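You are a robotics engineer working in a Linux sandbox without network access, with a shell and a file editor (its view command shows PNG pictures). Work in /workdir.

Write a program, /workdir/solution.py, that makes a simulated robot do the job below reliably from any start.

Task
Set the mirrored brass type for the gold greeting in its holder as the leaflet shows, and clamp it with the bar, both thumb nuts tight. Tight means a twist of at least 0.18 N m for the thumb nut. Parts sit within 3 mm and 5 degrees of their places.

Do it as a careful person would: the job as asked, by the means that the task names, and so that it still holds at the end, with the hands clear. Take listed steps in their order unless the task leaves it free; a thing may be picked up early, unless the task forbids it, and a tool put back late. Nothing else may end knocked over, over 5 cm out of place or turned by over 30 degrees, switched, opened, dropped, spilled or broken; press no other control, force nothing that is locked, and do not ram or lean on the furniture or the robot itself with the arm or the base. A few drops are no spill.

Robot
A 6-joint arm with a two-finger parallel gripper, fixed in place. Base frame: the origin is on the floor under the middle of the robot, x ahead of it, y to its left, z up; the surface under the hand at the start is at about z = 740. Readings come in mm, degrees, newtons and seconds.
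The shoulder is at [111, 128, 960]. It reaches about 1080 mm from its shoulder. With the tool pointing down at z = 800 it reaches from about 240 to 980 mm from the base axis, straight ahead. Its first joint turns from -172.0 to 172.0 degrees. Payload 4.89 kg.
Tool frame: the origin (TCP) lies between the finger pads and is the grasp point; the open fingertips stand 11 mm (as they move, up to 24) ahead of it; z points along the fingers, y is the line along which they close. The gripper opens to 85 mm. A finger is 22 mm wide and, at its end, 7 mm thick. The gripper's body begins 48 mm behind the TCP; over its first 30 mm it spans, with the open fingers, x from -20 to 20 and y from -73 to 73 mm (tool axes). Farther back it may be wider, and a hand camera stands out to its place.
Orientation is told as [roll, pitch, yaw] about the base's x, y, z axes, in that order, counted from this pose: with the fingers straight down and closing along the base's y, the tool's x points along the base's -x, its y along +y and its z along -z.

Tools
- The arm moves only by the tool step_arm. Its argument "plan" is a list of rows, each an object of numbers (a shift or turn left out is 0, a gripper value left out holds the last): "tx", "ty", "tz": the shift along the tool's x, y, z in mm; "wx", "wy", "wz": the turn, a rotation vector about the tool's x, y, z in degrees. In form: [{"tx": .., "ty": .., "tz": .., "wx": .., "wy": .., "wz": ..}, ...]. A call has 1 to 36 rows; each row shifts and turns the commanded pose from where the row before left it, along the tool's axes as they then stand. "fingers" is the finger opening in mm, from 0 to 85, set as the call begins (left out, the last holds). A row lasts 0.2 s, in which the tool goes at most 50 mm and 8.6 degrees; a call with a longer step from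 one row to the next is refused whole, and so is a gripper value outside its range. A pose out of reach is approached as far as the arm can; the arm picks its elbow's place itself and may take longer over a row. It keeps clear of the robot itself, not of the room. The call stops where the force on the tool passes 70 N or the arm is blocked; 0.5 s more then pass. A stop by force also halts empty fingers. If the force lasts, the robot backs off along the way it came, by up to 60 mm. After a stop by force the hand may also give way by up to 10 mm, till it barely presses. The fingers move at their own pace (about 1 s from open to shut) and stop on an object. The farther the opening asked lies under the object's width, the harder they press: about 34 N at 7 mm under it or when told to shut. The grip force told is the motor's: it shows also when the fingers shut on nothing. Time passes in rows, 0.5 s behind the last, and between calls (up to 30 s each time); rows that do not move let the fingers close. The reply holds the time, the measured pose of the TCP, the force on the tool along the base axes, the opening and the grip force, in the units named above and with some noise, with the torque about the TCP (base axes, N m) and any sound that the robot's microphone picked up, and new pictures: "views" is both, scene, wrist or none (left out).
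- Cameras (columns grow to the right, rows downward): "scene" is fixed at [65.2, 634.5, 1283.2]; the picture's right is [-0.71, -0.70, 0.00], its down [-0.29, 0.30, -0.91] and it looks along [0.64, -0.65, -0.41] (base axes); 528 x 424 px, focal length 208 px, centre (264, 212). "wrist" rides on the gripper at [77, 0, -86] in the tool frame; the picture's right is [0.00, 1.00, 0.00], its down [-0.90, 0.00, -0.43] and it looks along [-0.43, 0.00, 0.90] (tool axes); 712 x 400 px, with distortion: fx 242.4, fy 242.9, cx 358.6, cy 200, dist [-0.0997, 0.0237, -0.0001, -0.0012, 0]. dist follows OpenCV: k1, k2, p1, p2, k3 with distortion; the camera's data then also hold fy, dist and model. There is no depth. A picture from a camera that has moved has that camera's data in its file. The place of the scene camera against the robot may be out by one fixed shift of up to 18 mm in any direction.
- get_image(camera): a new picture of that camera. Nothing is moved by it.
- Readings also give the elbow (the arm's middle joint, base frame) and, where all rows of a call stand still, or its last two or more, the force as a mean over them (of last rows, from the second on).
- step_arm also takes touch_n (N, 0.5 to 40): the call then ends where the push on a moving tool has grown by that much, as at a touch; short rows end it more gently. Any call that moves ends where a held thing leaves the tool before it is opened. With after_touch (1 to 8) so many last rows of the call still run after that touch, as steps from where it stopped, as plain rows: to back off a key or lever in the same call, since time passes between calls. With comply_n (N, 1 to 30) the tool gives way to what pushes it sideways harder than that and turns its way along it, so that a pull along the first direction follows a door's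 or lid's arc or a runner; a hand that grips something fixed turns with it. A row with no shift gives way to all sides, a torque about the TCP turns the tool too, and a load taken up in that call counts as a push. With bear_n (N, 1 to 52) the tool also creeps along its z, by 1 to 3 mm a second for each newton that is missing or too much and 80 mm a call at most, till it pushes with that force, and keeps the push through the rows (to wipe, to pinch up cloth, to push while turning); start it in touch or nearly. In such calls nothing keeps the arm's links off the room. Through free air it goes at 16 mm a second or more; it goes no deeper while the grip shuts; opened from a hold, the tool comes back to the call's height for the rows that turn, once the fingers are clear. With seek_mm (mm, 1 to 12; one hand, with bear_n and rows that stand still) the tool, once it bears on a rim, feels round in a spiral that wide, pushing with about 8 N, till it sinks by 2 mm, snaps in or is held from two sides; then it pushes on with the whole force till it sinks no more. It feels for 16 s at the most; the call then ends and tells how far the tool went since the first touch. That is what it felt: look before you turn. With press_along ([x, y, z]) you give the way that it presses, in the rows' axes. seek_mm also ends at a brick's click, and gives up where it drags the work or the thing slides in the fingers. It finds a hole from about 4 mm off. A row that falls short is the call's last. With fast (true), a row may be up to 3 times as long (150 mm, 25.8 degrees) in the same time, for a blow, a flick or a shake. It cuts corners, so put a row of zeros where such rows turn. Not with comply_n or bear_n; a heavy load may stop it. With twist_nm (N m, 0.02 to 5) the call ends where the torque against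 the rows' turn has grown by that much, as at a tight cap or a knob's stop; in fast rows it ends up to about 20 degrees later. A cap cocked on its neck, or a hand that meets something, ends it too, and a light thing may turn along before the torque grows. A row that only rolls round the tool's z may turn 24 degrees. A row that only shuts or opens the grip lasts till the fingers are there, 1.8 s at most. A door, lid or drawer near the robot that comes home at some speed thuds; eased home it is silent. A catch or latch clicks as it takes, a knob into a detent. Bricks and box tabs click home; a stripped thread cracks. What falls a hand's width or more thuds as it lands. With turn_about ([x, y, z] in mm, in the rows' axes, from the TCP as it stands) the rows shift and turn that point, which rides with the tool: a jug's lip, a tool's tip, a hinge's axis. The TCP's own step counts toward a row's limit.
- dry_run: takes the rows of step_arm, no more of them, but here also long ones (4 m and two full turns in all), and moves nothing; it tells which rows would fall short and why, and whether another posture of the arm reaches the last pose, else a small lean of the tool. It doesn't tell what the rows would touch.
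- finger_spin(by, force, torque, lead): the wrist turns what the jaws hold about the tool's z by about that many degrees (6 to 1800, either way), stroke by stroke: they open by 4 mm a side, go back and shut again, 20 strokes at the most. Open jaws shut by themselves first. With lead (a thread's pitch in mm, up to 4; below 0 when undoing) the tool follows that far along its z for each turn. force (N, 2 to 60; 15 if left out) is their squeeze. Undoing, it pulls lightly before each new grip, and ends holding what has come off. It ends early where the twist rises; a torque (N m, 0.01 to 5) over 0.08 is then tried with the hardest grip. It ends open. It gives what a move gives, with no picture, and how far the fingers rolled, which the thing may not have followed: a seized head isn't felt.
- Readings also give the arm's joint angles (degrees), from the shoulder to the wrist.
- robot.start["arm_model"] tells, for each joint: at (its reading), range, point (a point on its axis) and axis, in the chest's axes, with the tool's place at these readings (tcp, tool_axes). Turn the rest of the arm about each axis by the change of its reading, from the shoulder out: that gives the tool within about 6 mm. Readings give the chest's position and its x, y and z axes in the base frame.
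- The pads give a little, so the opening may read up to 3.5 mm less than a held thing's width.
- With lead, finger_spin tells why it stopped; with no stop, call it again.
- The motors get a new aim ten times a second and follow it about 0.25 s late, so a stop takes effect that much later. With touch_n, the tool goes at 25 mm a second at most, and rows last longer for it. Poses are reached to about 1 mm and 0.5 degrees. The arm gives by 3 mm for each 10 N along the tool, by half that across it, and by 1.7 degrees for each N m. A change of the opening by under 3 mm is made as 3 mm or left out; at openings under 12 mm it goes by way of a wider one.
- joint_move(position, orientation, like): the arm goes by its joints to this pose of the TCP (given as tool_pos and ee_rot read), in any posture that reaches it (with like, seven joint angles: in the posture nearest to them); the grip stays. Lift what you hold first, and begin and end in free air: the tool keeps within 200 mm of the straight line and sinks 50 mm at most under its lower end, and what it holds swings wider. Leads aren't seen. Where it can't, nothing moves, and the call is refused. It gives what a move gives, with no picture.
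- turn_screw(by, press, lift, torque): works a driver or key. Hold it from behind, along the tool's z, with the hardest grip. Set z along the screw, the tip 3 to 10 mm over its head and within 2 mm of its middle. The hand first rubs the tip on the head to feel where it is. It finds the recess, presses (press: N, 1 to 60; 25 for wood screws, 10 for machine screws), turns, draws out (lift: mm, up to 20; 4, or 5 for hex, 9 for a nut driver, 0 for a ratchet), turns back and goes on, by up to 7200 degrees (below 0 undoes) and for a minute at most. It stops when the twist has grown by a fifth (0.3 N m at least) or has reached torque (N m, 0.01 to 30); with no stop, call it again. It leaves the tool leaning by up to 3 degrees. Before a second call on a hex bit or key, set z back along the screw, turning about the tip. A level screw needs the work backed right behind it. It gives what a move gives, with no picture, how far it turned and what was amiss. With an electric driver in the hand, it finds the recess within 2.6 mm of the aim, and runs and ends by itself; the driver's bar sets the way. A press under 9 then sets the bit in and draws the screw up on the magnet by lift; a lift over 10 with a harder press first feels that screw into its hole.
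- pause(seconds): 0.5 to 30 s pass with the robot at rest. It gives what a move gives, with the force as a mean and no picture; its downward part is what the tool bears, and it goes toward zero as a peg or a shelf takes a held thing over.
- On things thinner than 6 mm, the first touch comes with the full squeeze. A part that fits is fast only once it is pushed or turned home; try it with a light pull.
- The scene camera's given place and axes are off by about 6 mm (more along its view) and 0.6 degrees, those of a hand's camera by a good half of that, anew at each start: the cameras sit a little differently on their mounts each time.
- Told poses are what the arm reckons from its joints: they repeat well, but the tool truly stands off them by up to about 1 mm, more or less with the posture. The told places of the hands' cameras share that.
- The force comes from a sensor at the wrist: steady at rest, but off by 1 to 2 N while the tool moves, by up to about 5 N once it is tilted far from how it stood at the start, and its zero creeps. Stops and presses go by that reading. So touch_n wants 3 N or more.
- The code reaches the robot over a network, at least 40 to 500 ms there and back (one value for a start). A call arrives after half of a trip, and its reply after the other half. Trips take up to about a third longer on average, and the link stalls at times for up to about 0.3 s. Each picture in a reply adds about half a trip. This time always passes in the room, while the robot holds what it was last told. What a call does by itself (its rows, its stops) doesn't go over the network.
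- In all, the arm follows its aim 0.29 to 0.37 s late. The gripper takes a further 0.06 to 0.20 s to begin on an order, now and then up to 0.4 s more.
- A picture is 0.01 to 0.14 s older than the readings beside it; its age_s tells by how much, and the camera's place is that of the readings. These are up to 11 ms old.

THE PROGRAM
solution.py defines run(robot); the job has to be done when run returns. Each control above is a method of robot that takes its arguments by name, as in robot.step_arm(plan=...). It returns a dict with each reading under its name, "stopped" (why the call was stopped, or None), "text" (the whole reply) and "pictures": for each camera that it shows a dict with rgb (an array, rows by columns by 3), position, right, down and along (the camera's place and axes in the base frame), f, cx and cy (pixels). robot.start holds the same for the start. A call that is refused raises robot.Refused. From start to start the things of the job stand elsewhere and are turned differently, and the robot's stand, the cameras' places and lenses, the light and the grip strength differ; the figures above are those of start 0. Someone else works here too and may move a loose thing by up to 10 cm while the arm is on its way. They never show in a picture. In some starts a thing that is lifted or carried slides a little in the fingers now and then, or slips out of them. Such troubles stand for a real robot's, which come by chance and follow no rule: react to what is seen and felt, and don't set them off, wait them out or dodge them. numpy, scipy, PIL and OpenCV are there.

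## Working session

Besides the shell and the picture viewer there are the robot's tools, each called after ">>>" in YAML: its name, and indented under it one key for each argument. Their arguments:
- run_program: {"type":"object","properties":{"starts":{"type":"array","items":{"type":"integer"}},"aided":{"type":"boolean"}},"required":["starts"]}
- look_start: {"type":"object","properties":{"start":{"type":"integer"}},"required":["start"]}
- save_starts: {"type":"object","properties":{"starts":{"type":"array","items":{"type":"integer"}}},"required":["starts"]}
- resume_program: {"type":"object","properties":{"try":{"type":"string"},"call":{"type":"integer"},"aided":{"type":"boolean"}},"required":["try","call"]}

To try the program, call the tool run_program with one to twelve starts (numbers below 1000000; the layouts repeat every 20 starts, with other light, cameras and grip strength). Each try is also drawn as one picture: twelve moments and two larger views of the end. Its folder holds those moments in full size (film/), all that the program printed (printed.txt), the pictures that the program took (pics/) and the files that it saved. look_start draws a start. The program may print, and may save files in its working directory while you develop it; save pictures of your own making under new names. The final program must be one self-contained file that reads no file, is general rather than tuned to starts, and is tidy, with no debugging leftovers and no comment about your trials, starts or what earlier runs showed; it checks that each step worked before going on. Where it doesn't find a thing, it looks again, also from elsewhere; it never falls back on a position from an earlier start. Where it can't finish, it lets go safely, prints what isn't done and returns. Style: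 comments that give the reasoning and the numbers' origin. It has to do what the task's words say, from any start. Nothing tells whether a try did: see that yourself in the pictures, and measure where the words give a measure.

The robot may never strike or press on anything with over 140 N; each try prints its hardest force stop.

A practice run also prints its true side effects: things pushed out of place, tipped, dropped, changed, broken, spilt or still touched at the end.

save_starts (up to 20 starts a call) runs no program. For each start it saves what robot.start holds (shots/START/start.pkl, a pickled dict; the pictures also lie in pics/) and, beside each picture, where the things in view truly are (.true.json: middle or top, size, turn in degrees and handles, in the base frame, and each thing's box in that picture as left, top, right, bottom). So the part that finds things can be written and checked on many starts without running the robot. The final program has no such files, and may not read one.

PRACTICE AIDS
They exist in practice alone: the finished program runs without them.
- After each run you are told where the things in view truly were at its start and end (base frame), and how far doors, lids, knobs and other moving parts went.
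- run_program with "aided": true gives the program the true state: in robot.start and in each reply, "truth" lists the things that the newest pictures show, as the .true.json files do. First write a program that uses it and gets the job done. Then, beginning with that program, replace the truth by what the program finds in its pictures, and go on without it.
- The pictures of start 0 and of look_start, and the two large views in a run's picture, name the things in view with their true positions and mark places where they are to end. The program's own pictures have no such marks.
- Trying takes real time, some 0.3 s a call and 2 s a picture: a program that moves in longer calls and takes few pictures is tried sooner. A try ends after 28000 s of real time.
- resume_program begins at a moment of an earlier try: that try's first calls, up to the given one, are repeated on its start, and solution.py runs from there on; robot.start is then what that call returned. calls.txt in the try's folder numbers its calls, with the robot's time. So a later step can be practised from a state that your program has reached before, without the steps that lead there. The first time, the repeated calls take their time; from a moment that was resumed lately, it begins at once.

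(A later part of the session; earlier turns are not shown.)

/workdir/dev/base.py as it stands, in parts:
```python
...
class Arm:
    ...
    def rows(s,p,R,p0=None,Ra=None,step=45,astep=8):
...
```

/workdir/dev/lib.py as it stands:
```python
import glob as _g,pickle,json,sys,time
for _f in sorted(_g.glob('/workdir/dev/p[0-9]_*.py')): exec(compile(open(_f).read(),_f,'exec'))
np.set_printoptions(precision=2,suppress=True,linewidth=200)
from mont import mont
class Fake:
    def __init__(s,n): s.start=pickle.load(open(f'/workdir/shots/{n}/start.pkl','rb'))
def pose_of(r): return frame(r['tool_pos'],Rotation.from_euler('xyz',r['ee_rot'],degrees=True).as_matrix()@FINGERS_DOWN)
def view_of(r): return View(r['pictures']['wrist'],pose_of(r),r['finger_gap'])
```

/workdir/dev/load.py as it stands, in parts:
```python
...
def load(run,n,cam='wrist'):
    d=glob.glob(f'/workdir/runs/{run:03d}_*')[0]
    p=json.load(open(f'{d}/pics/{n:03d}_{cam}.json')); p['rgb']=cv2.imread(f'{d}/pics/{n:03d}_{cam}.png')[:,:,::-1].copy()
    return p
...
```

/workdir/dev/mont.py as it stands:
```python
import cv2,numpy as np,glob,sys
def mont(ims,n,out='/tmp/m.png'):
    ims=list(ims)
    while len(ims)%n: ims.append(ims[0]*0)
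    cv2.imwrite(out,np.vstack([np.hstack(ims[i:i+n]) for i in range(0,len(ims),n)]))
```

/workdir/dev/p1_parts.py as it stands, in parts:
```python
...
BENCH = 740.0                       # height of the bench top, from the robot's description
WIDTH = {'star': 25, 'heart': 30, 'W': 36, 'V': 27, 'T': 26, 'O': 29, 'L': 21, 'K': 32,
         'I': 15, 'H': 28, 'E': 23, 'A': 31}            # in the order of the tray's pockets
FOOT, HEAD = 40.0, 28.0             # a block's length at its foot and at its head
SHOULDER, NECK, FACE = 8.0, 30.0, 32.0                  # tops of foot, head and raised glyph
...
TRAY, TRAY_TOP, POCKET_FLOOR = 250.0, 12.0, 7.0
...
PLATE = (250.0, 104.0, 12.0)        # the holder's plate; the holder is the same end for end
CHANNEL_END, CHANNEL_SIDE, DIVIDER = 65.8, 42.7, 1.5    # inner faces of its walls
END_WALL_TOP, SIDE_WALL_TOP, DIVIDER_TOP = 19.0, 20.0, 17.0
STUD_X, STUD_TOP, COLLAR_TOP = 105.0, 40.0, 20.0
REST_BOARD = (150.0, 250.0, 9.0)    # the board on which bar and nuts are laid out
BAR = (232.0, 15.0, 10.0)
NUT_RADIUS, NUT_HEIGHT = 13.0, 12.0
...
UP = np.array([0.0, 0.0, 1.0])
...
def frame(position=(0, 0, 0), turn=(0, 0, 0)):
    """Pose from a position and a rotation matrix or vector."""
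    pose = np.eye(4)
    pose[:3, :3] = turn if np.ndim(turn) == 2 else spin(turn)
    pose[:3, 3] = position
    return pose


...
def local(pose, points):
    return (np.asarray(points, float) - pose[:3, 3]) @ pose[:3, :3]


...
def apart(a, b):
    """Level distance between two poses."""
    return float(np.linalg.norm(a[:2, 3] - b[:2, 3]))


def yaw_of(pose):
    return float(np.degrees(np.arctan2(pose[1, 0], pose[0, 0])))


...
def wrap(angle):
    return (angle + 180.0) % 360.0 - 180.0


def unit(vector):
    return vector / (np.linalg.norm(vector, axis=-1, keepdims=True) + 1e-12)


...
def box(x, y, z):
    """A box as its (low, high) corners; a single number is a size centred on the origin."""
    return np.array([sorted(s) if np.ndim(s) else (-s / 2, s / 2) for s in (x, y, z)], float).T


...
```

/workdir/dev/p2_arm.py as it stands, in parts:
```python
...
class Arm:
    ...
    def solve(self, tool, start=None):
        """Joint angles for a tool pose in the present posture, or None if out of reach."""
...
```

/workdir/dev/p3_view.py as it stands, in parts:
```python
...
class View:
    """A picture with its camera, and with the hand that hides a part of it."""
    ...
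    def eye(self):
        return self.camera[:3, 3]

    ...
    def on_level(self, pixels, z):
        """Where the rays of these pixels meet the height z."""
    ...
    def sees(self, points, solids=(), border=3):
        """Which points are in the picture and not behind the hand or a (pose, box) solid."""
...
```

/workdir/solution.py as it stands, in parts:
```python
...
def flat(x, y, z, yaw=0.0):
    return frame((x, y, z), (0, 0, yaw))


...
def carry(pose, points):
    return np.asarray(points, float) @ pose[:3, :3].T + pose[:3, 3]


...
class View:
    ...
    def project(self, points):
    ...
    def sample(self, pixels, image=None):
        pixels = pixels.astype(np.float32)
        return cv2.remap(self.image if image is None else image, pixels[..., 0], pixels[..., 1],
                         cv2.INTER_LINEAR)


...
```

```bash
cd /workdir/dev
cat > sv.py <<'EOF'
from lib import *
import glob
def survey(s): return pickle.load(open(glob.glob(f'/workdir/runs/009_start{s}/**/survey.pkl',recursive=True)[0],'rb'))
def truth(rs):
    T={}
    for r in rs:
        for t in r['truth']: T[(t['name'],tuple(t['centre']))]=t
    return list(T.values())
if __name__=='__main__':
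  ims=[]
  for s in range(20,32):
    rs=survey(s); T=truth(rs); vs=[view_of(r) for r in rs]
    def col(name,off,z,v):
        t=[t for t in T if t['name']==name]
        if not t: return None
        p=carry(flat(*t[0]['centre'][:2],z,t[0]['yaw']),off)
        return np.median(v.sample(v.project(p+np.random.uniform(-1.5,1.5,(20,3))*[1,1,0])[None])[0],0)
    bench=np.median(vs[1].image[:60].reshape(-1,3),0); bs=[np.median(v.image[:60].reshape(-1,3),0)[1].round() for v in vs]
    o=f'{s} bench {bench.round()} {bs}'
    for nm,a in dict(hold=('type holder',(0,20,0),752,vs[1]),clb=('clamp board',(10,-30,0),749,vs[2]),bar=('clamp bar',(20,0,0),769,vs[2]),tray=('letter o block',(-30,-45,0),752,vs[0]),heart=('brass heart block',(0,2,0),779,vs[0])).items():
        c=col(*a)
        if c is not None:
            l=np.log(c/bench); o+=f' | {nm} {l[1]:.2f} a{l[0]-l[1]:.2f} b{l[2]-l[1]:.2f}'
    print(o)
    ims.append(rs[2]['pictures']['wrist']['rgb'][40:300,150:570,::-1])
  mont(ims,4)
EOF
python3 sv.py
```

```text
20 bench [76. 90. 83.] [np.float32(83.0), np.float32(90.0), np.float32(101.0)] | hold 0.65 a0.17 b0.07 | clb 0.39 a0.12 b0.10 | bar -0.36 a0.07 b0.15 | tray -0.58 a0.47 b-0.19 | heart 0.59 a0.27 b-0.42
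21 bench [100. 105.  92.] [np.float32(95.0), np.float32(105.0), np.float32(113.0)] | hold 0.67 a0.16 b0.07 | clb 0.36 a0.12 b0.09 | bar -0.64 a0.06 b0.12 | tray -0.48 a0.41 b-0.13 | heart 0.51 a0.26 b-0.41
22 bench [ 94. 111. 100.] [np.float32(116.0), np.float32(111.0), np.float32(108.0)] | hold 0.69 a0.16 b0.05 | clb 0.32 a0.14 b0.09 | bar -0.48 a0.07 b0.13 | tray -0.37 a0.43 b-0.16 | heart 0.72 a0.25 b-0.39
23 bench [ 96. 106.  94.] [np.float32(100.0), np.float32(106.0), np.float32(112.0)] | hold 0.46 a0.16 b0.08 | clb 0.36 a0.12 b0.09 | bar -0.45 a0.07 b0.13 | tray -0.43 a0.43 b-0.13 | heart 0.61 a0.23 b-0.38
24 bench [78. 90. 80.] [np.float32(83.0), np.float32(90.0), np.float32(85.0)] | hold 0.69 a0.16 b0.07 | clb 0.24 a0.13 b0.11 | bar -0.70 a0.07 b0.14 | tray -0.45 a0.46 b-0.11 | heart 0.60 a0.26 b-0.41
25 bench [ 97. 113. 106.] [np.float32(101.0), np.float32(113.0), np.float32(109.0)] | hold 0.65 a0.15 b0.07 | clb 0.31 a0.13 b0.09 | bar -0.47 a0.05 b0.15 | tray -0.38 a0.40 b-0.10 | heart 0.55 a0.26 b-0.38
26 bench [105. 122. 117.] [np.float32(103.0), np.float32(122.0), np.float32(133.0)] | hold 0.30 a0.15 b0.05 | clb 0.12 a0.12 b0.09 | bar -0.69 a0.04 b0.13 | tray -0.68 a0.45 b-0.15 | heart 0.47 a0.25 b-0.38
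27 bench [86. 95. 89.] [np.float32(78.0), np.float32(95.0), np.float32(99.0)] | hold 0.64 a0.16 b0.10 | clb 0.32 a0.12 b0.11 | bar -0.58 a0.03 b0.16 | tray -0.48 a0.39 b-0.09 | heart -0.52 a0.33 b-0.50
28 bench [84. 93. 85.] [np.float32(91.0), np.float32(93.0), np.float32(102.0)] | hold 0.56 a0.13 b0.09 | clb 0.34 a0.11 b0.10 | bar -0.52 a0.03 b0.16 | tray -0.49 a0.42 b-0.13 | heart 0.60 a0.24 b-0.39
29 bench [79. 94. 90.] [np.float32(103.0), np.float32(94.0), np.float32(107.0)] | hold 0.78 a0.15 b0.04 | clb 0.44 a0.13 b0.09 | bar -0.36 a0.06 b0.14 | tray -0.34 a0.46 b-0.17 | heart 0.76 a0.22 b-0.34
30 bench [76. 86. 76.] [np.float32(79.0), np.float32(86.0), np.float32(86.0)] | hold 0.65 a0.17 b0.06 | clb 0.01 a0.15 b0.09 | bar -0.46 a0.07 b0.14 | tray -0.60 a0.48 b-0.14 | heart 0.59 a0.25 b-0.40
31 bench [101. 113.  97.] [np.float32(88.0), np.float32(113.0), np.float32(103.0)] | hold 0.51 a0.17 b0.06 | clb 0.15 a0.11 b0.09 | bar -0.63 a0.07 b0.15 | tray -0.77 a0.45 b-0.16 | heart 0.38 a0.26 b-0.41
```

View /tmp/m.png

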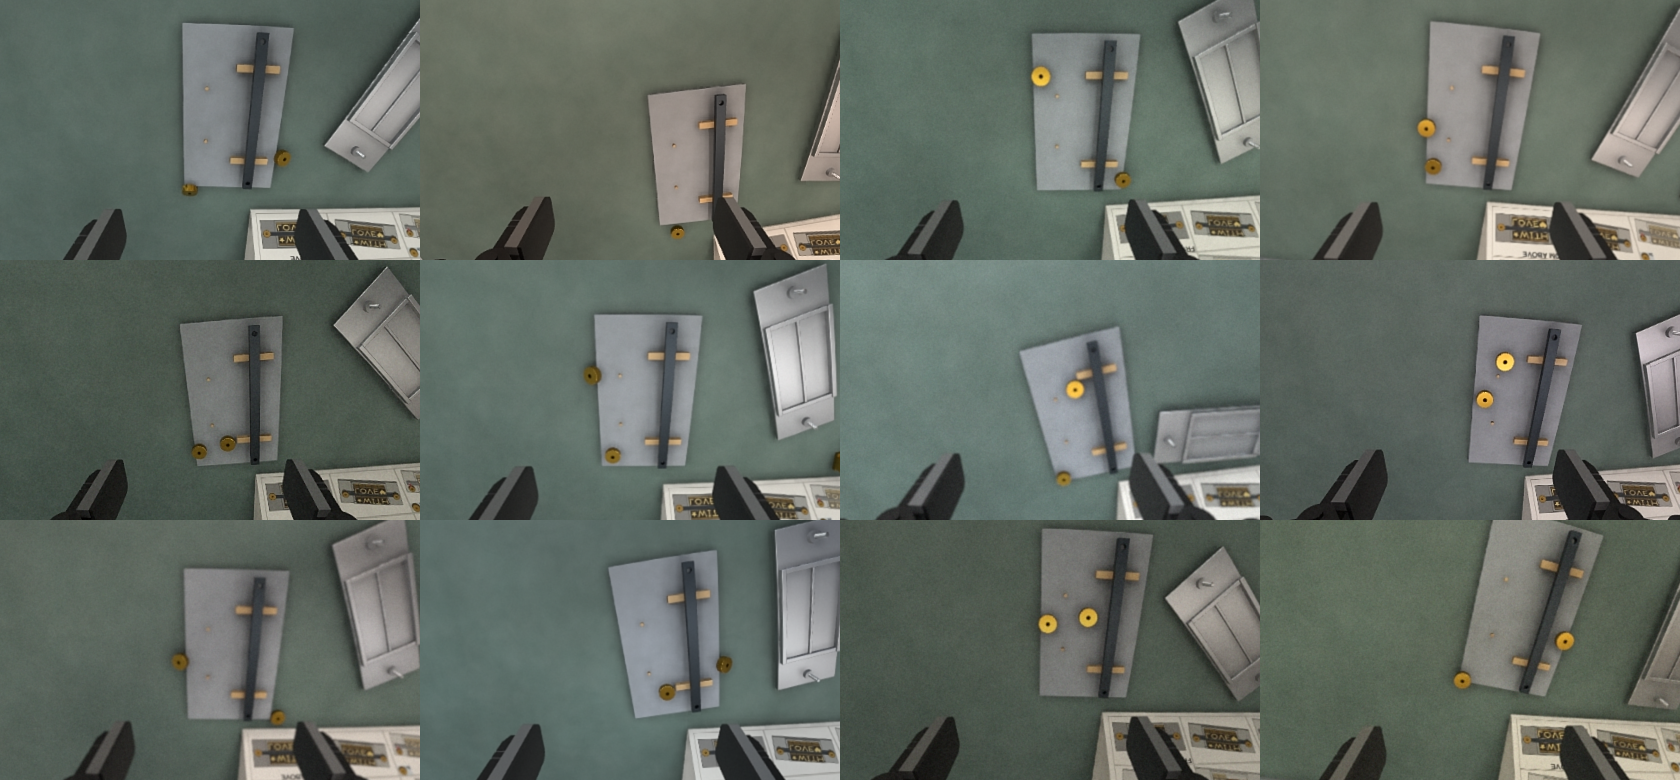

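```bash
cd /workdir/dev && cat > p4_fit.py <<'EOF'
# How a colour changes from outside an edge to inside it, as weights of red, green and blue.
PALER, DARKER, BRASSIER, ANY = (0.6, 0.2, 0.6), (-0.6, -0.6, -0.5), (0.6, 0.2, -0.8), (0, 0, 0)


class Shape:
    """A rigid thing: points along its edges, and boxes for the room that it takes up."""

    def __init__(self, *boxes):
        self.boxes = list(boxes)
        self.rows = np.zeros((0, 16))

    def edge(self, a, b, face, other, colour, crease=False, spacing=2.5):
        """An edge between two faces. It counts where it is part of the outline as seen;
        a crease counts whenever its first face is seen."""
        a, b = np.asarray(a, float), np.asarray(b, float)
        count = max(1, round(np.linalg.norm(b - a) / spacing))
        points = a + (b - a) * (np.arange(count)[:, None] + 0.5) / count
        rest = np.r_[unit(b - a), face, other, colour, crease]
        self.rows = np.vstack([self.rows, np.c_[points, np.tile(rest, (count, 1))]])

    def prism(self, outline, low, high, colour, rim=None, base=True, spacing=2.5):
        """An upright prism on an anticlockwise outline; rim is the colour of a marked top."""
        corners = np.c_[outline, np.zeros(len(outline))]
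        normals = unit(np.cross(np.roll(corners, -1, 0) - corners, UP))
        for a, b, normal, before in zip(corners, np.roll(corners, -1, 0), normals, np.roll(normals, 1, 0)):
            self.edge(a + UP * high, b + UP * high, UP, normal, rim or colour, rim is not None, spacing)
            if high > low:
                self.edge(a + UP * low, a + UP * high, before, normal, colour, False, spacing)
                if base:
                    self.edge(a + UP * low, b + UP * low, -UP, normal, colour, False, spacing)
        return self

    def solids(self, pose):
        return [(pose, corners) for corners in self.boxes]


def rectangle(x, y):
    return np.array([(1, -1), (1, 1), (-1, 1), (-1, -1)]) * (x / 2, y / 2)


def circle(radius, count, centre=(0, 0)):
    angle = np.arange(count) * 2 * np.pi / count
    return np.c_[np.cos(angle), np.sin(angle)] * radius + centre


GLYPH_SCALE = 16                    # pixels per mm of the drawn glyphs


@functools.cache
def glyph_picture(name):
    """The glyph as it stands on its block, mirrored, on a 48 mm square with y running down
    the rows. Letters are 4.1 mm strokes whose middles keep 4.2 mm from the head's edges."""
    a, b = WIDTH[name] / 2 - 4.2, 9.8
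    t = np.linspace(0, 2 * np.pi, 121)
    strokes = {
        'W': [[(-a, b), (-6.9, -b), (0, 5.95), (6.9, -b), (a, b)]],
        'V': [[(-a, b), (0, -b), (a, b)]],
        'T': [[(-a, b), (a, b)], [(0, b), (0, -b)]],
        'O': [np.c_[a * np.cos(t), b * np.sin(t)]],
        'L': [[(a, b), (a, -b), (-a, -b)]],
        'K': [[(a, b), (a, -b)], [(-a, b), (a, -1), (-a, -b)]],
        'I': [[(-a, b), (a, b)], [(-a, -b), (a, -b)], [(0, b), (0, -b)]],
        'H': [[(a, b), (a, -b)], [(-a, b), (-a, -b)], [(-a, 0), (a, 0)]],
        'E': [[(-a, b), (a, b), (a, -b), (-a, -b)], [(a, 0), (-4.35, 0)]],
        'A': [[(-a, -b), (0, b), (a, -b)], [(-7, -3.5), (7, -3.5)]]}
    areas = {
        'star': circle(1, 10)[:, ::-1] * np.tile([[11.05], [4.84]], (5, 1)),
        'heart': np.c_[16 * np.sin(t) ** 3, 2.35 + 13 * np.cos(t) - 5 * np.cos(2 * t)
                       - 2 * np.cos(3 * t) - np.cos(4 * t)] * 13 / 16}

    def pixels(points):
        return np.round((np.array(points) + 24) * GLYPH_SCALE * 16).astype(np.int32)

    picture = np.zeros((48 * GLYPH_SCALE + 1,) * 2, np.uint8)
    if name in areas:
        return cv2.fillPoly(picture, [pixels(areas[name])], 1, cv2.LINE_8, 4)
    return cv2.polylines(picture, [pixels(s) for s in strokes[name]], False, 1, 64, cv2.LINE_8, 4)


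@functools.cache
def block_shape(name, body=True):
    width = WIDTH[name]
    shape = Shape(box(width, FOOT, (0, SHOULDER)), box(width, HEAD, (0, NECK)))
    contours, levels = cv2.findContours(glyph_picture(name), cv2.RETR_CCOMP, cv2.CHAIN_APPROX_NONE)
    for contour, level in zip(contours, levels[0]):
        if (cv2.contourArea(contour, True) > 0) != (level[3] < 0):
            contour = contour[::-1]
        points = cv2.blur(contour[:, 0].astype(float), (1, 7)) / GLYPH_SCALE - 24
        points = np.c_[points, np.full(len(points), FACE)]
        for a, b in zip(points[4:-12:20], points[12:-4:20]):
            shape.edge(a, b, UP, unit(np.cross(b - a, UP)), PALER, True)
    if body:
        shape.prism(rectangle(width, HEAD), SHOULDER, NECK, BRASSIER, rim=DARKER, base=False)
        shape.prism(rectangle(width - 0.3, FOOT - 0.3), 0.15, SHOULDER - 0.15, BRASSIER)
    return shape


@functools.cache
def holder_shape():
    """Its upright faces mirror the bench, so only the rims of its top faces show well. They
    are rounded and appear about 0.35 mm inside and under the sharp corner."""
    length, width, thick = PLATE
    shape = Shape(box(length, width, (0, thick)))
    shape.prism(rectangle(length - 0.7, width - 0.7), thick - 0.35, thick - 0.35, PALER, rim=PALER, spacing=3)
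    for s in (1, -1):
        shape.boxes += [box(144, (s * CHANNEL_SIDE, s * 49.4), (0, SIDE_WALL_TOP)),
                        box((s * CHANNEL_END, s * 72), 2 * CHANNEL_SIDE, (0, END_WALL_TOP)),
                        box((s * (STUD_X - 8), s * (STUD_X + 8)), 16, (0, COLLAR_TOP)),
                        box((s * (STUD_X - 3), s * (STUD_X + 3)), 6, (0, STUD_TOP))]
        top = SIDE_WALL_TOP - 0.2
        shape.edge((-70, s * 49.2, top), (70, s * 49.2, top), UP, (0, s, 0), PALER, spacing=4)
    return shape


@functools.cache
def tray_shape():
    return Shape(box(TRAY, TRAY, (0, TRAY_TOP)))


@functools.cache
def rest_board_shape():
    """Two wooden rests for the bar lie on its -x half, two pegs stand on the other."""
    width, length, thick = REST_BOARD
    shape = Shape(box(width, length, (0, thick)))
    for s in (1, -1):
        shape.boxes += [box((-60, 0), (s * 64, s * 76), (0, thick + 10)),
                        box((42, 48), (s * 37, s * 43), (0, thick + 6))]
    return shape.prism(rectangle(width - 0.5, length - 0.5), thick, thick, PALER, rim=PALER, spacing=4)


@functools.cache
def bar_shape():
    length, width, thick = BAR
    shape = Shape(box(length, width, (0, thick)))
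    return shape.prism(rectangle(length, width), 0, thick, DARKER, spacing=2)


@functools.cache
def nut_shape():
    """Knurled outside, so its outline lies a little inside the full radius."""
    shape = Shape(box(24, 11, (0, NUT_HEIGHT)), box(11, 24, (0, NUT_HEIGHT)), box(18.5, 18.5, (0, NUT_HEIGHT)))
    shape.prism(circle(NUT_RADIUS - 0.15, 40), 0.2, NUT_HEIGHT - 0.2, BRASSIER)
    return shape.prism(circle(3.0, 20)[::-1], NUT_HEIGHT, NUT_HEIGHT, BRASSIER, rim=(0.8, 0.6, 0))


def find_edges(view, shape, pose, reach, solids=()):
    """Look for each visible edge point within reach pixels of where the pose puts it.

    Returns the points found (in the shape's axes), their pixels, the edge normals in the
    picture, and how many points were looked for."""
    points, along, face, other, colour = np.split(shape.rows[:, :15], 5, axis=1)
    to_eye = unit(local(pose, view.eye) - points)
    first, second = np.sum(face * to_eye, 1), np.sum(other * to_eye, 1)
    wanted = np.where(shape.rows[:, 15] > 0, first > 0.2, (first > 0) != (second > 0))
    wanted[wanted] = view.sees(carry(pose, points[wanted]), [*shape.solids(pose), *solids])
    if not wanted.any():
        return np.zeros((0, 3)), np.zeros((0, 2)), np.zeros((0, 2)), 0
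    points, colour = points[wanted], colour[wanted]
    outward = np.where(shape.rows[:, 15:] > 0, other, face + other)[wanted]
    pixels = view.project(carry(pose, points))
    tangent = unit(view.project(carry(pose, points + 0.1 * along[wanted])) - pixels)
    normal = tangent[:, ::-1] * (1, -1)
    normal *= np.sign(np.sum(normal * (view.project(carry(pose, points + 0.1 * outward)) - pixels), 1))[:, None]

    offsets = np.arange(-reach - 1.5, reach + 1.51, 0.25)
    across = pixels[:, None] + offsets[:, None] * normal[:, None]
    profile = sum(view.sample(across + s * tangent[:, None]) for s in (-0.8, 0, 0.8)) / 3
    profile = cv2.GaussianBlur(profile, (7, 1), 1.5)
    change, offsets = profile[:, :-4] - profile[:, 4:], offsets[2:-2]
    strength = np.linalg.norm(change, axis=2)
    peak = np.zeros(strength.shape, bool)
    peak[:, 1:-1] = (strength[:, 1:-1] > strength[:, :-2]) & (strength[:, 1:-1] >= strength[:, 2:])
    peak &= np.einsum('ijk,ik->ij', change, colour) >= 0.1 * strength * colour.any(axis=1)[:, None]
    peak &= strength > 6                # grey levels per pixel: about three times the grain
    best = np.argmax(peak * strength * np.exp(-(offsets / reach) ** 2), axis=1)
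    found = np.flatnonzero(peak[np.arange(len(best)), best])
    left, middle, right = (strength[found, best[found] + i] for i in (-1, 0, 1))
    offset = offsets[best[found]] + 0.125 * (left - right) / (left - 2 * middle + right)
    return points[found], pixels[found] + offset[:, None] * normal[found], normal[found], len(points)


def fit(shape, pose, views, slack, reaches=(4, 2.5, 1.5, 1.5), solids=()):
    """Move the pose till the shape's edges lie on those in the views.

    slack is how far off the pose may be, along and about the shape's own axes; 0 holds that
    part fixed. Returns the pose and the share of the visible edge points that agree with it."""
    slack = np.asarray(slack, float)
    free = np.flatnonzero(slack)
    start, x, share = pose, np.zeros(6), 0.0

    def posed(values):
        return start @ frame(values[:3], values[3:])

    for reach in reaches:
        matches = [find_edges(view, shape, pose, reach, solids) for view in views]
        if sum(len(m[0]) for m in matches) < 12:
            return start, 0.0

        def misses(values):
            return np.concatenate([np.sum((view.project(carry(posed(values), m[0])) - m[1]) * m[2], 1)
                                   for view, m in zip(views, matches)])

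        miss = misses(x)
        slope = np.transpose([(misses(x + 0.01 * np.eye(6)[i]) - miss) / 0.01 for i in free])
        for _ in range(4):
            # Neighbouring points err alike, so each counts as if it were good to 1.5 px only.
            weight = 1 / (1 + (miss / (0.3 * reach)) ** 2) / 1.5 ** 2
            x[free] -= np.linalg.solve(slope.T * weight @ slope + np.diag(slack[free] ** -2),
                                       slope.T * weight @ miss + x[free] / slack[free] ** 2)
            miss = misses(x)
        pose = posed(x)
        share = np.sum(np.abs(miss) < 0.8) / sum(m[3] for m in matches)
    return pose, float(share)


EOF
cat > p5_find.py <<'EOF'
# ---------------------------------------------------------------------------------------
# Finding things by colour and outline
# ---------------------------------------------------------------------------------------
def ramp(value, low, high):
    return np.clip((value - low) / (high - low), 0, 1)


def level_grid(centre, half, step):
    """Points of a level square round the centre; x runs along the rows, y down the columns."""
    ticks = np.arange(-round(half / step), round(half / step) + 1) * step
    x, y = np.meshgrid(ticks, ticks)
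    return np.stack([x, y, 0 * x], -1) + centre


def log_colour(pixels):
    """Log of green, of red over green and of blue over green; the 6 tames grain in the dark."""
    red, green, blue = np.moveaxis(np.log(np.maximum(pixels, 0) + 6), -1, 0)
    return np.stack([green, red - green, blue - green], -1)


def bench_colour(view):
    """The bench is the greenest large thing within the arm's reach."""
    points = level_grid((400, 100, BENCH), 800, 16).reshape(-1, 3)
    points = points[view.sees(points) & (np.hypot(points[:, 0], points[:, 1]) < 1000)]
    colours = log_colour(view.sample(view.project(points)[None], cv2.blur(view.image, (3, 3)))[0])
    colours = colours[colours[:, 0] > np.median(colours[:, 0]) - 0.5]
    colours = colours[colours[:, 1] - colours[:, 2] < 0.35]         # leaves out brass and wood
    greenness = -colours[:, 1] - colours[:, 2]
    colour = np.median(colours[greenness >= np.percentile(greenness, 85)], axis=0)
    for _ in range(3):
        colour = np.median(colours[np.linalg.norm(colours[:, 1:] - colour[1:], axis=1) < 0.07], axis=0)
    return colour


class Tones:
    """How much each pixel looks like each material, from 0 to 1.

    Taken against the bench, log colours hardly depend on the light: grey metal is 0.15 redder
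    and 0.08 bluer, the tray 0.45 redder, a glyph 0.25 redder and 0.4 less blue, brass far
    less blue than that, and the bar about 0.5 darker."""

    def __init__(self, view, bench):
        light, red, blue = np.moveaxis(log_colour(view.image) - bench, -1, 0)
        _, soft_red, soft_blue = np.moveaxis(log_colour(cv2.blur(view.image, (3, 3))) - bench, -1, 0)
        self.bench = ramp(np.hypot(soft_red, 0.8 * soft_blue), 0.12, 0.06)
        if np.mean(self.bench > 0.9) > 0.03:
            light = light - np.median(light[self.bench > 0.9])
        self.bench *= ramp(light, -0.9, -0.6)
        self.brown = ramp(soft_red, 0.24, 0.32)
        self.brass = ramp(blue, -0.42, -0.62) * ramp(red, 0.1, 0.2)
        self.grey = (1 - self.bench) * (1 - self.brown) * ramp(soft_blue, -0.25, -0.15) * ramp(light, -0.4, -0.2)
        self.dark = ramp(light, -0.1, -0.35) * ramp(soft_blue, -0.02, 0.05) * (1 - self.brown)
        self.white = self.grey * ramp(light, 0.15, 0.35)
        pale = np.exp(light + np.minimum(blue + 0.5, 0))
        self.glyph = pale * ramp(blue, -0.1, -0.25) * ramp(red - 0.5 * -blue, 0.3, 0.2)


def top_view(views, images, points):
    """The mean of the images over the points, and where any of the views sees them."""
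    total, count = np.zeros(points.shape[:2], np.float32), np.zeros(points.shape[:2], np.float32)
    for view, image in zip(views, images):
        # Steep views are sharper and less misled by the height of things.
        weight = view.sees(points) * unit(view.eye - points)[..., 2] ** 4
        total += weight * view.sample(view.project(points), image.astype(np.float32))
        count += weight
    return total / np.maximum(count, 1e-6), count > 0


def find_rectangle(views, inside, outside, centre, half, size, step=4.0, band=12.0):
    """The level rectangle near the centre that is most 'inside' within and 'outside' round it.

    inside and outside hold an image for each view. Returns its pose and a score up to 1."""
    points = level_grid(centre, half + max(size) / 2, step)
    within, seen = top_view(views, inside, points)
    around, _ = top_view(views, outside, points)
    # What is not seen counts half, so that a partly hidden thing still stands out.
    within, around = (np.where(seen, m, 0.5).astype(np.float32) for m in (within, around))
    offsets = level_grid((0, 0, 0), np.hypot(*size) / 2 + band, step)
    allowed = np.linalg.norm(points - centre, axis=-1) <= half
    best = (flat(*centre), 0.0)
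    for yaw in np.arange(0, 90 if size[0] == size[1] else 180, np.degrees(3 * step / max(size))):
        out = np.max(np.abs(local(flat(0, 0, 0, yaw), offsets)[..., :2]) - np.divide(size, 2), axis=-1)
        kernels = [(out < 0) & (out > -2 * band), (out > 0) & (out < band)]
        score = allowed * np.prod([cv2.filter2D(m, -1, (k / k.sum()).astype(np.float32), borderType=cv2.BORDER_CONSTANT)
                                   for m, k in zip((within, around), kernels)], axis=0)
        index = np.unravel_index(score.argmax(), score.shape)
        if score[index] > best[1]:
            best = (flat(*points[index], yaw), float(score[index]))
    return best


@functools.cache
def glyph_templates():
    """Every glyph at every 5 degrees, round its centroid, at 1 mm a pixel."""
    keys, pictures = [], []
    for name in WIDTH:
        picture = cv2.GaussianBlur(glyph_picture(name).astype(np.float32), (0, 0), 0.9 * GLYPH_SCALE)
        centroid = np.argwhere(glyph_picture(name)).mean(axis=0)[::-1] / GLYPH_SCALE - 24
        for yaw in range(0, 360, 5):
            at = local(flat(0, 0, 0, yaw), level_grid((0, 0, 0), 21, 1))[..., :2] + centroid
            at = ((at + 24) * GLYPH_SCALE).astype(np.float32)
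            pictures.append(cv2.remap(picture, at[..., 0], at[..., 1], cv2.INTER_LINEAR).ravel())
            keys.append((name, flat(0, 0, 0, yaw) @ flat(*-centroid, -FACE)))
    pictures = np.array(pictures)
    return keys, unit(pictures - pictures.mean(axis=1, keepdims=True))


def blobs(view, mask, z, smallest, largest):
    """Patches of the mask whose area on the level z lies between the limits (mm^2):
    each one's centroid on that level, and its pixels."""
    count, labels, stats, centres = cv2.connectedComponentsWithStats(mask.astype(np.uint8))
    for label in range(1, count):
        if stats[label, 4] < 12:
            continue
        a, b, c = view.on_level(centres[label] + [(0, 0), (1, 0), (0, 1)], z)
        if smallest < stats[label, 4] * abs(np.cross(b - a, c - a)[2]) < largest and view.sees(a[None])[0]:
            patch = labels == label
            yield view.on_level(np.argwhere(patch)[:, ::-1], z).mean(axis=0), patch


def find_glyphs(view, tones, z, near=None, radius=np.inf):
    """Blocks that stand face up with their glyph at about the height z, as (name, pose)."""
    peak = cv2.dilate(tones.glyph, np.ones((9, 9), np.uint8))
    mask = (tones.glyph > 0.6 * peak) & (peak > 0.8)
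    keys, templates = glyph_templates()
    found = {}
    for centre, patch in blobs(view, mask, z, 70, 650):
        if near is not None and np.linalg.norm(centre[:2] - near[:2]) > radius:
            continue
        picture = view.sample(view.project(level_grid(centre, 21, 1)), patch.astype(np.float32))
        picture = cv2.GaussianBlur(picture, (0, 0), 0.7).ravel()
        likeness = templates @ unit(picture - picture.mean())
        name, offset = keys[likeness.argmax()]
        if likeness.max() > 0.75:
            pose, share = fit(block_shape(name, False), flat(*centre) @ offset, [view],
                              (6, 6, 8, 0, 0, 5), (2.5, 2, 1.5))
            if share > 0.7 and share * likeness.max() > found.get(name, (0,))[0]:
                found[name] = (share * likeness.max(), pose)
    return {name: pose for name, (_, pose) in found.items()}


EOF
cat > t1.py <<'EOF'
from sv import *
for s in range(20):
    st=Fake(s).start; vs=[view_of(st),View(st['pictures']['scene'])]
    T=[t for c in('scene','wrist') for t in json.load(open(f'../shots/{s}/pics/000_{c}.true.json'))['things'] if t['name']=='letter h block'][0]
    tray=flat(*T['centre'][:2],752,T['yaw'])@flat(-30,-82,0); o=f'{s}'
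    for v in ([vs[0]],[vs[1]],vs):
        t0=time.time(); tn=[Tones(x,bench_colour(x)) for x in v]
        p,sc=find_rectangle(v,[t.brown for t in tn],[t.bench for t in tn],(350,150,752),800,(250,250),8,24)
        o+=f' | {apart(p,tray):4.0f} {sc:.2f}'
    print(o,round(time.time()-t0,2))
for s in range(20,32):
    rs=survey(s); T={t['name']:t for t in truth(rs)}; vs=[view_of(r) for r in rs]; bc=bench_colour(vs[1]); tn=[Tones(v,bc) for v in vs]
    t0=time.time(); g=find_glyphs(vs[0],tn[0],779); o=f'{s} {len(g)} {set(WIDTH)-set(g)} {time.time()-t0:.1f}s'
    c=vs[1].tool[:3,3]*[1,1,0]+[0,0,750]
    for nm,size in (('type holder',(250,104)),('clamp board',(150,250))):
        p,sc=find_rectangle(vs,[t.grey for t in tn],[t.bench for t in tn],c,500,size)
        t=T.get(nm); o+=f' | {sc:.2f} '+(f"{apart(p,flat(*t['centre'])):.0f} {wrap(2*(yaw_of(p)-t['yaw']))/2:.1f}" if t else '')
    print(o,round(time.time()-t0,2))
EOF
python3 t1.py
```

```text
0 |    2 0.62 |   23 0.48 |    6 0.55 0.36
1 |   28 0.52 |    7 0.59 |    5 0.56 0.39
2 |   11 0.62 |   19 0.77 |   11 0.76 0.39
3 |   14 0.48 |   15 0.66 |   15 0.65 0.43
4 |   18 0.50 |    7 0.73 |    7 0.70 0.33
5 |   10 0.59 |    5 0.67 |    5 0.69 0.3
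6 |    7 0.79 |   17 0.55 |    7 0.74 0.3
7 |    7 0.68 |   21 0.65 |    7 0.62 0.29
8 |  755 0.32 |    4 0.68 |    4 0.68 0.3
9 |    5 0.75 |    3 0.44 |    5 0.71 0.31
10 |  985 0.32 |   14 0.76 |   14 0.76 0.36
11 |    9 0.58 |    9 0.55 |    2 0.62 0.29
12 |   11 0.43 |   17 0.67 |   10 0.67 0.32
13 |    8 0.79 |   12 0.70 |    5 0.68 0.55
14 |    8 0.70 |    3 0.47 |    3 0.68 0.53
15 |   12 0.71 |   22 0.53 |   12 0.64 0.37
16 |   20 0.34 |   39 0.50 |   30 0.52 0.28
17 |    6 0.63 |   20 0.45 |    5 0.58 0.3
18 |   16 0.58 |   11 0.63 |   11 0.65 0.3
19 |    4 0.57 |    4 0.47 |    4 0.62 0.3
20 12 set() 0.8s | 0.77 2 -0.5 | 0.76 2 -2.0 3.33
21 12 set() 0.5s | 0.83 5 0.8 | 0.73 4 -1.0 5.42
22 12 set() 0.5s | 0.85 3 -0.7 | 0.72 1 -0.2 4.12
23 12 set() 0.4s | 0.82 4 -0.7 | 0.75 2 -1.2 3.95
24 12 set() 0.3s | 0.85 7 -0.5 | 0.72 3 0.5 3.87
25 12 set() 0.4s | 0.76 4 -1.0 | 0.74 6 -0.2 3.73
26 12 set() 0.3s | 0.78 5 -0.7 | 0.75 6 0.3 3.94
27 11 {'L'} 0.2s | 0.87 9 -1.0 | 0.75 10 -1.5 3.26
28 12 set() 0.4s | 0.87 4 0.5 | 0.74 5 -1.2 3.79
29 12 set() 0.3s | 0.77 4 -0.2 | 0.78 4 1.0 3.7
30 12 set() 0.4s | 0.86 5 -0.2 | 0.81 5 0.8 3.83
31 12 set() 0.4s | 0.70 4 3.0 | 0.72 3 0.5 3.83
```

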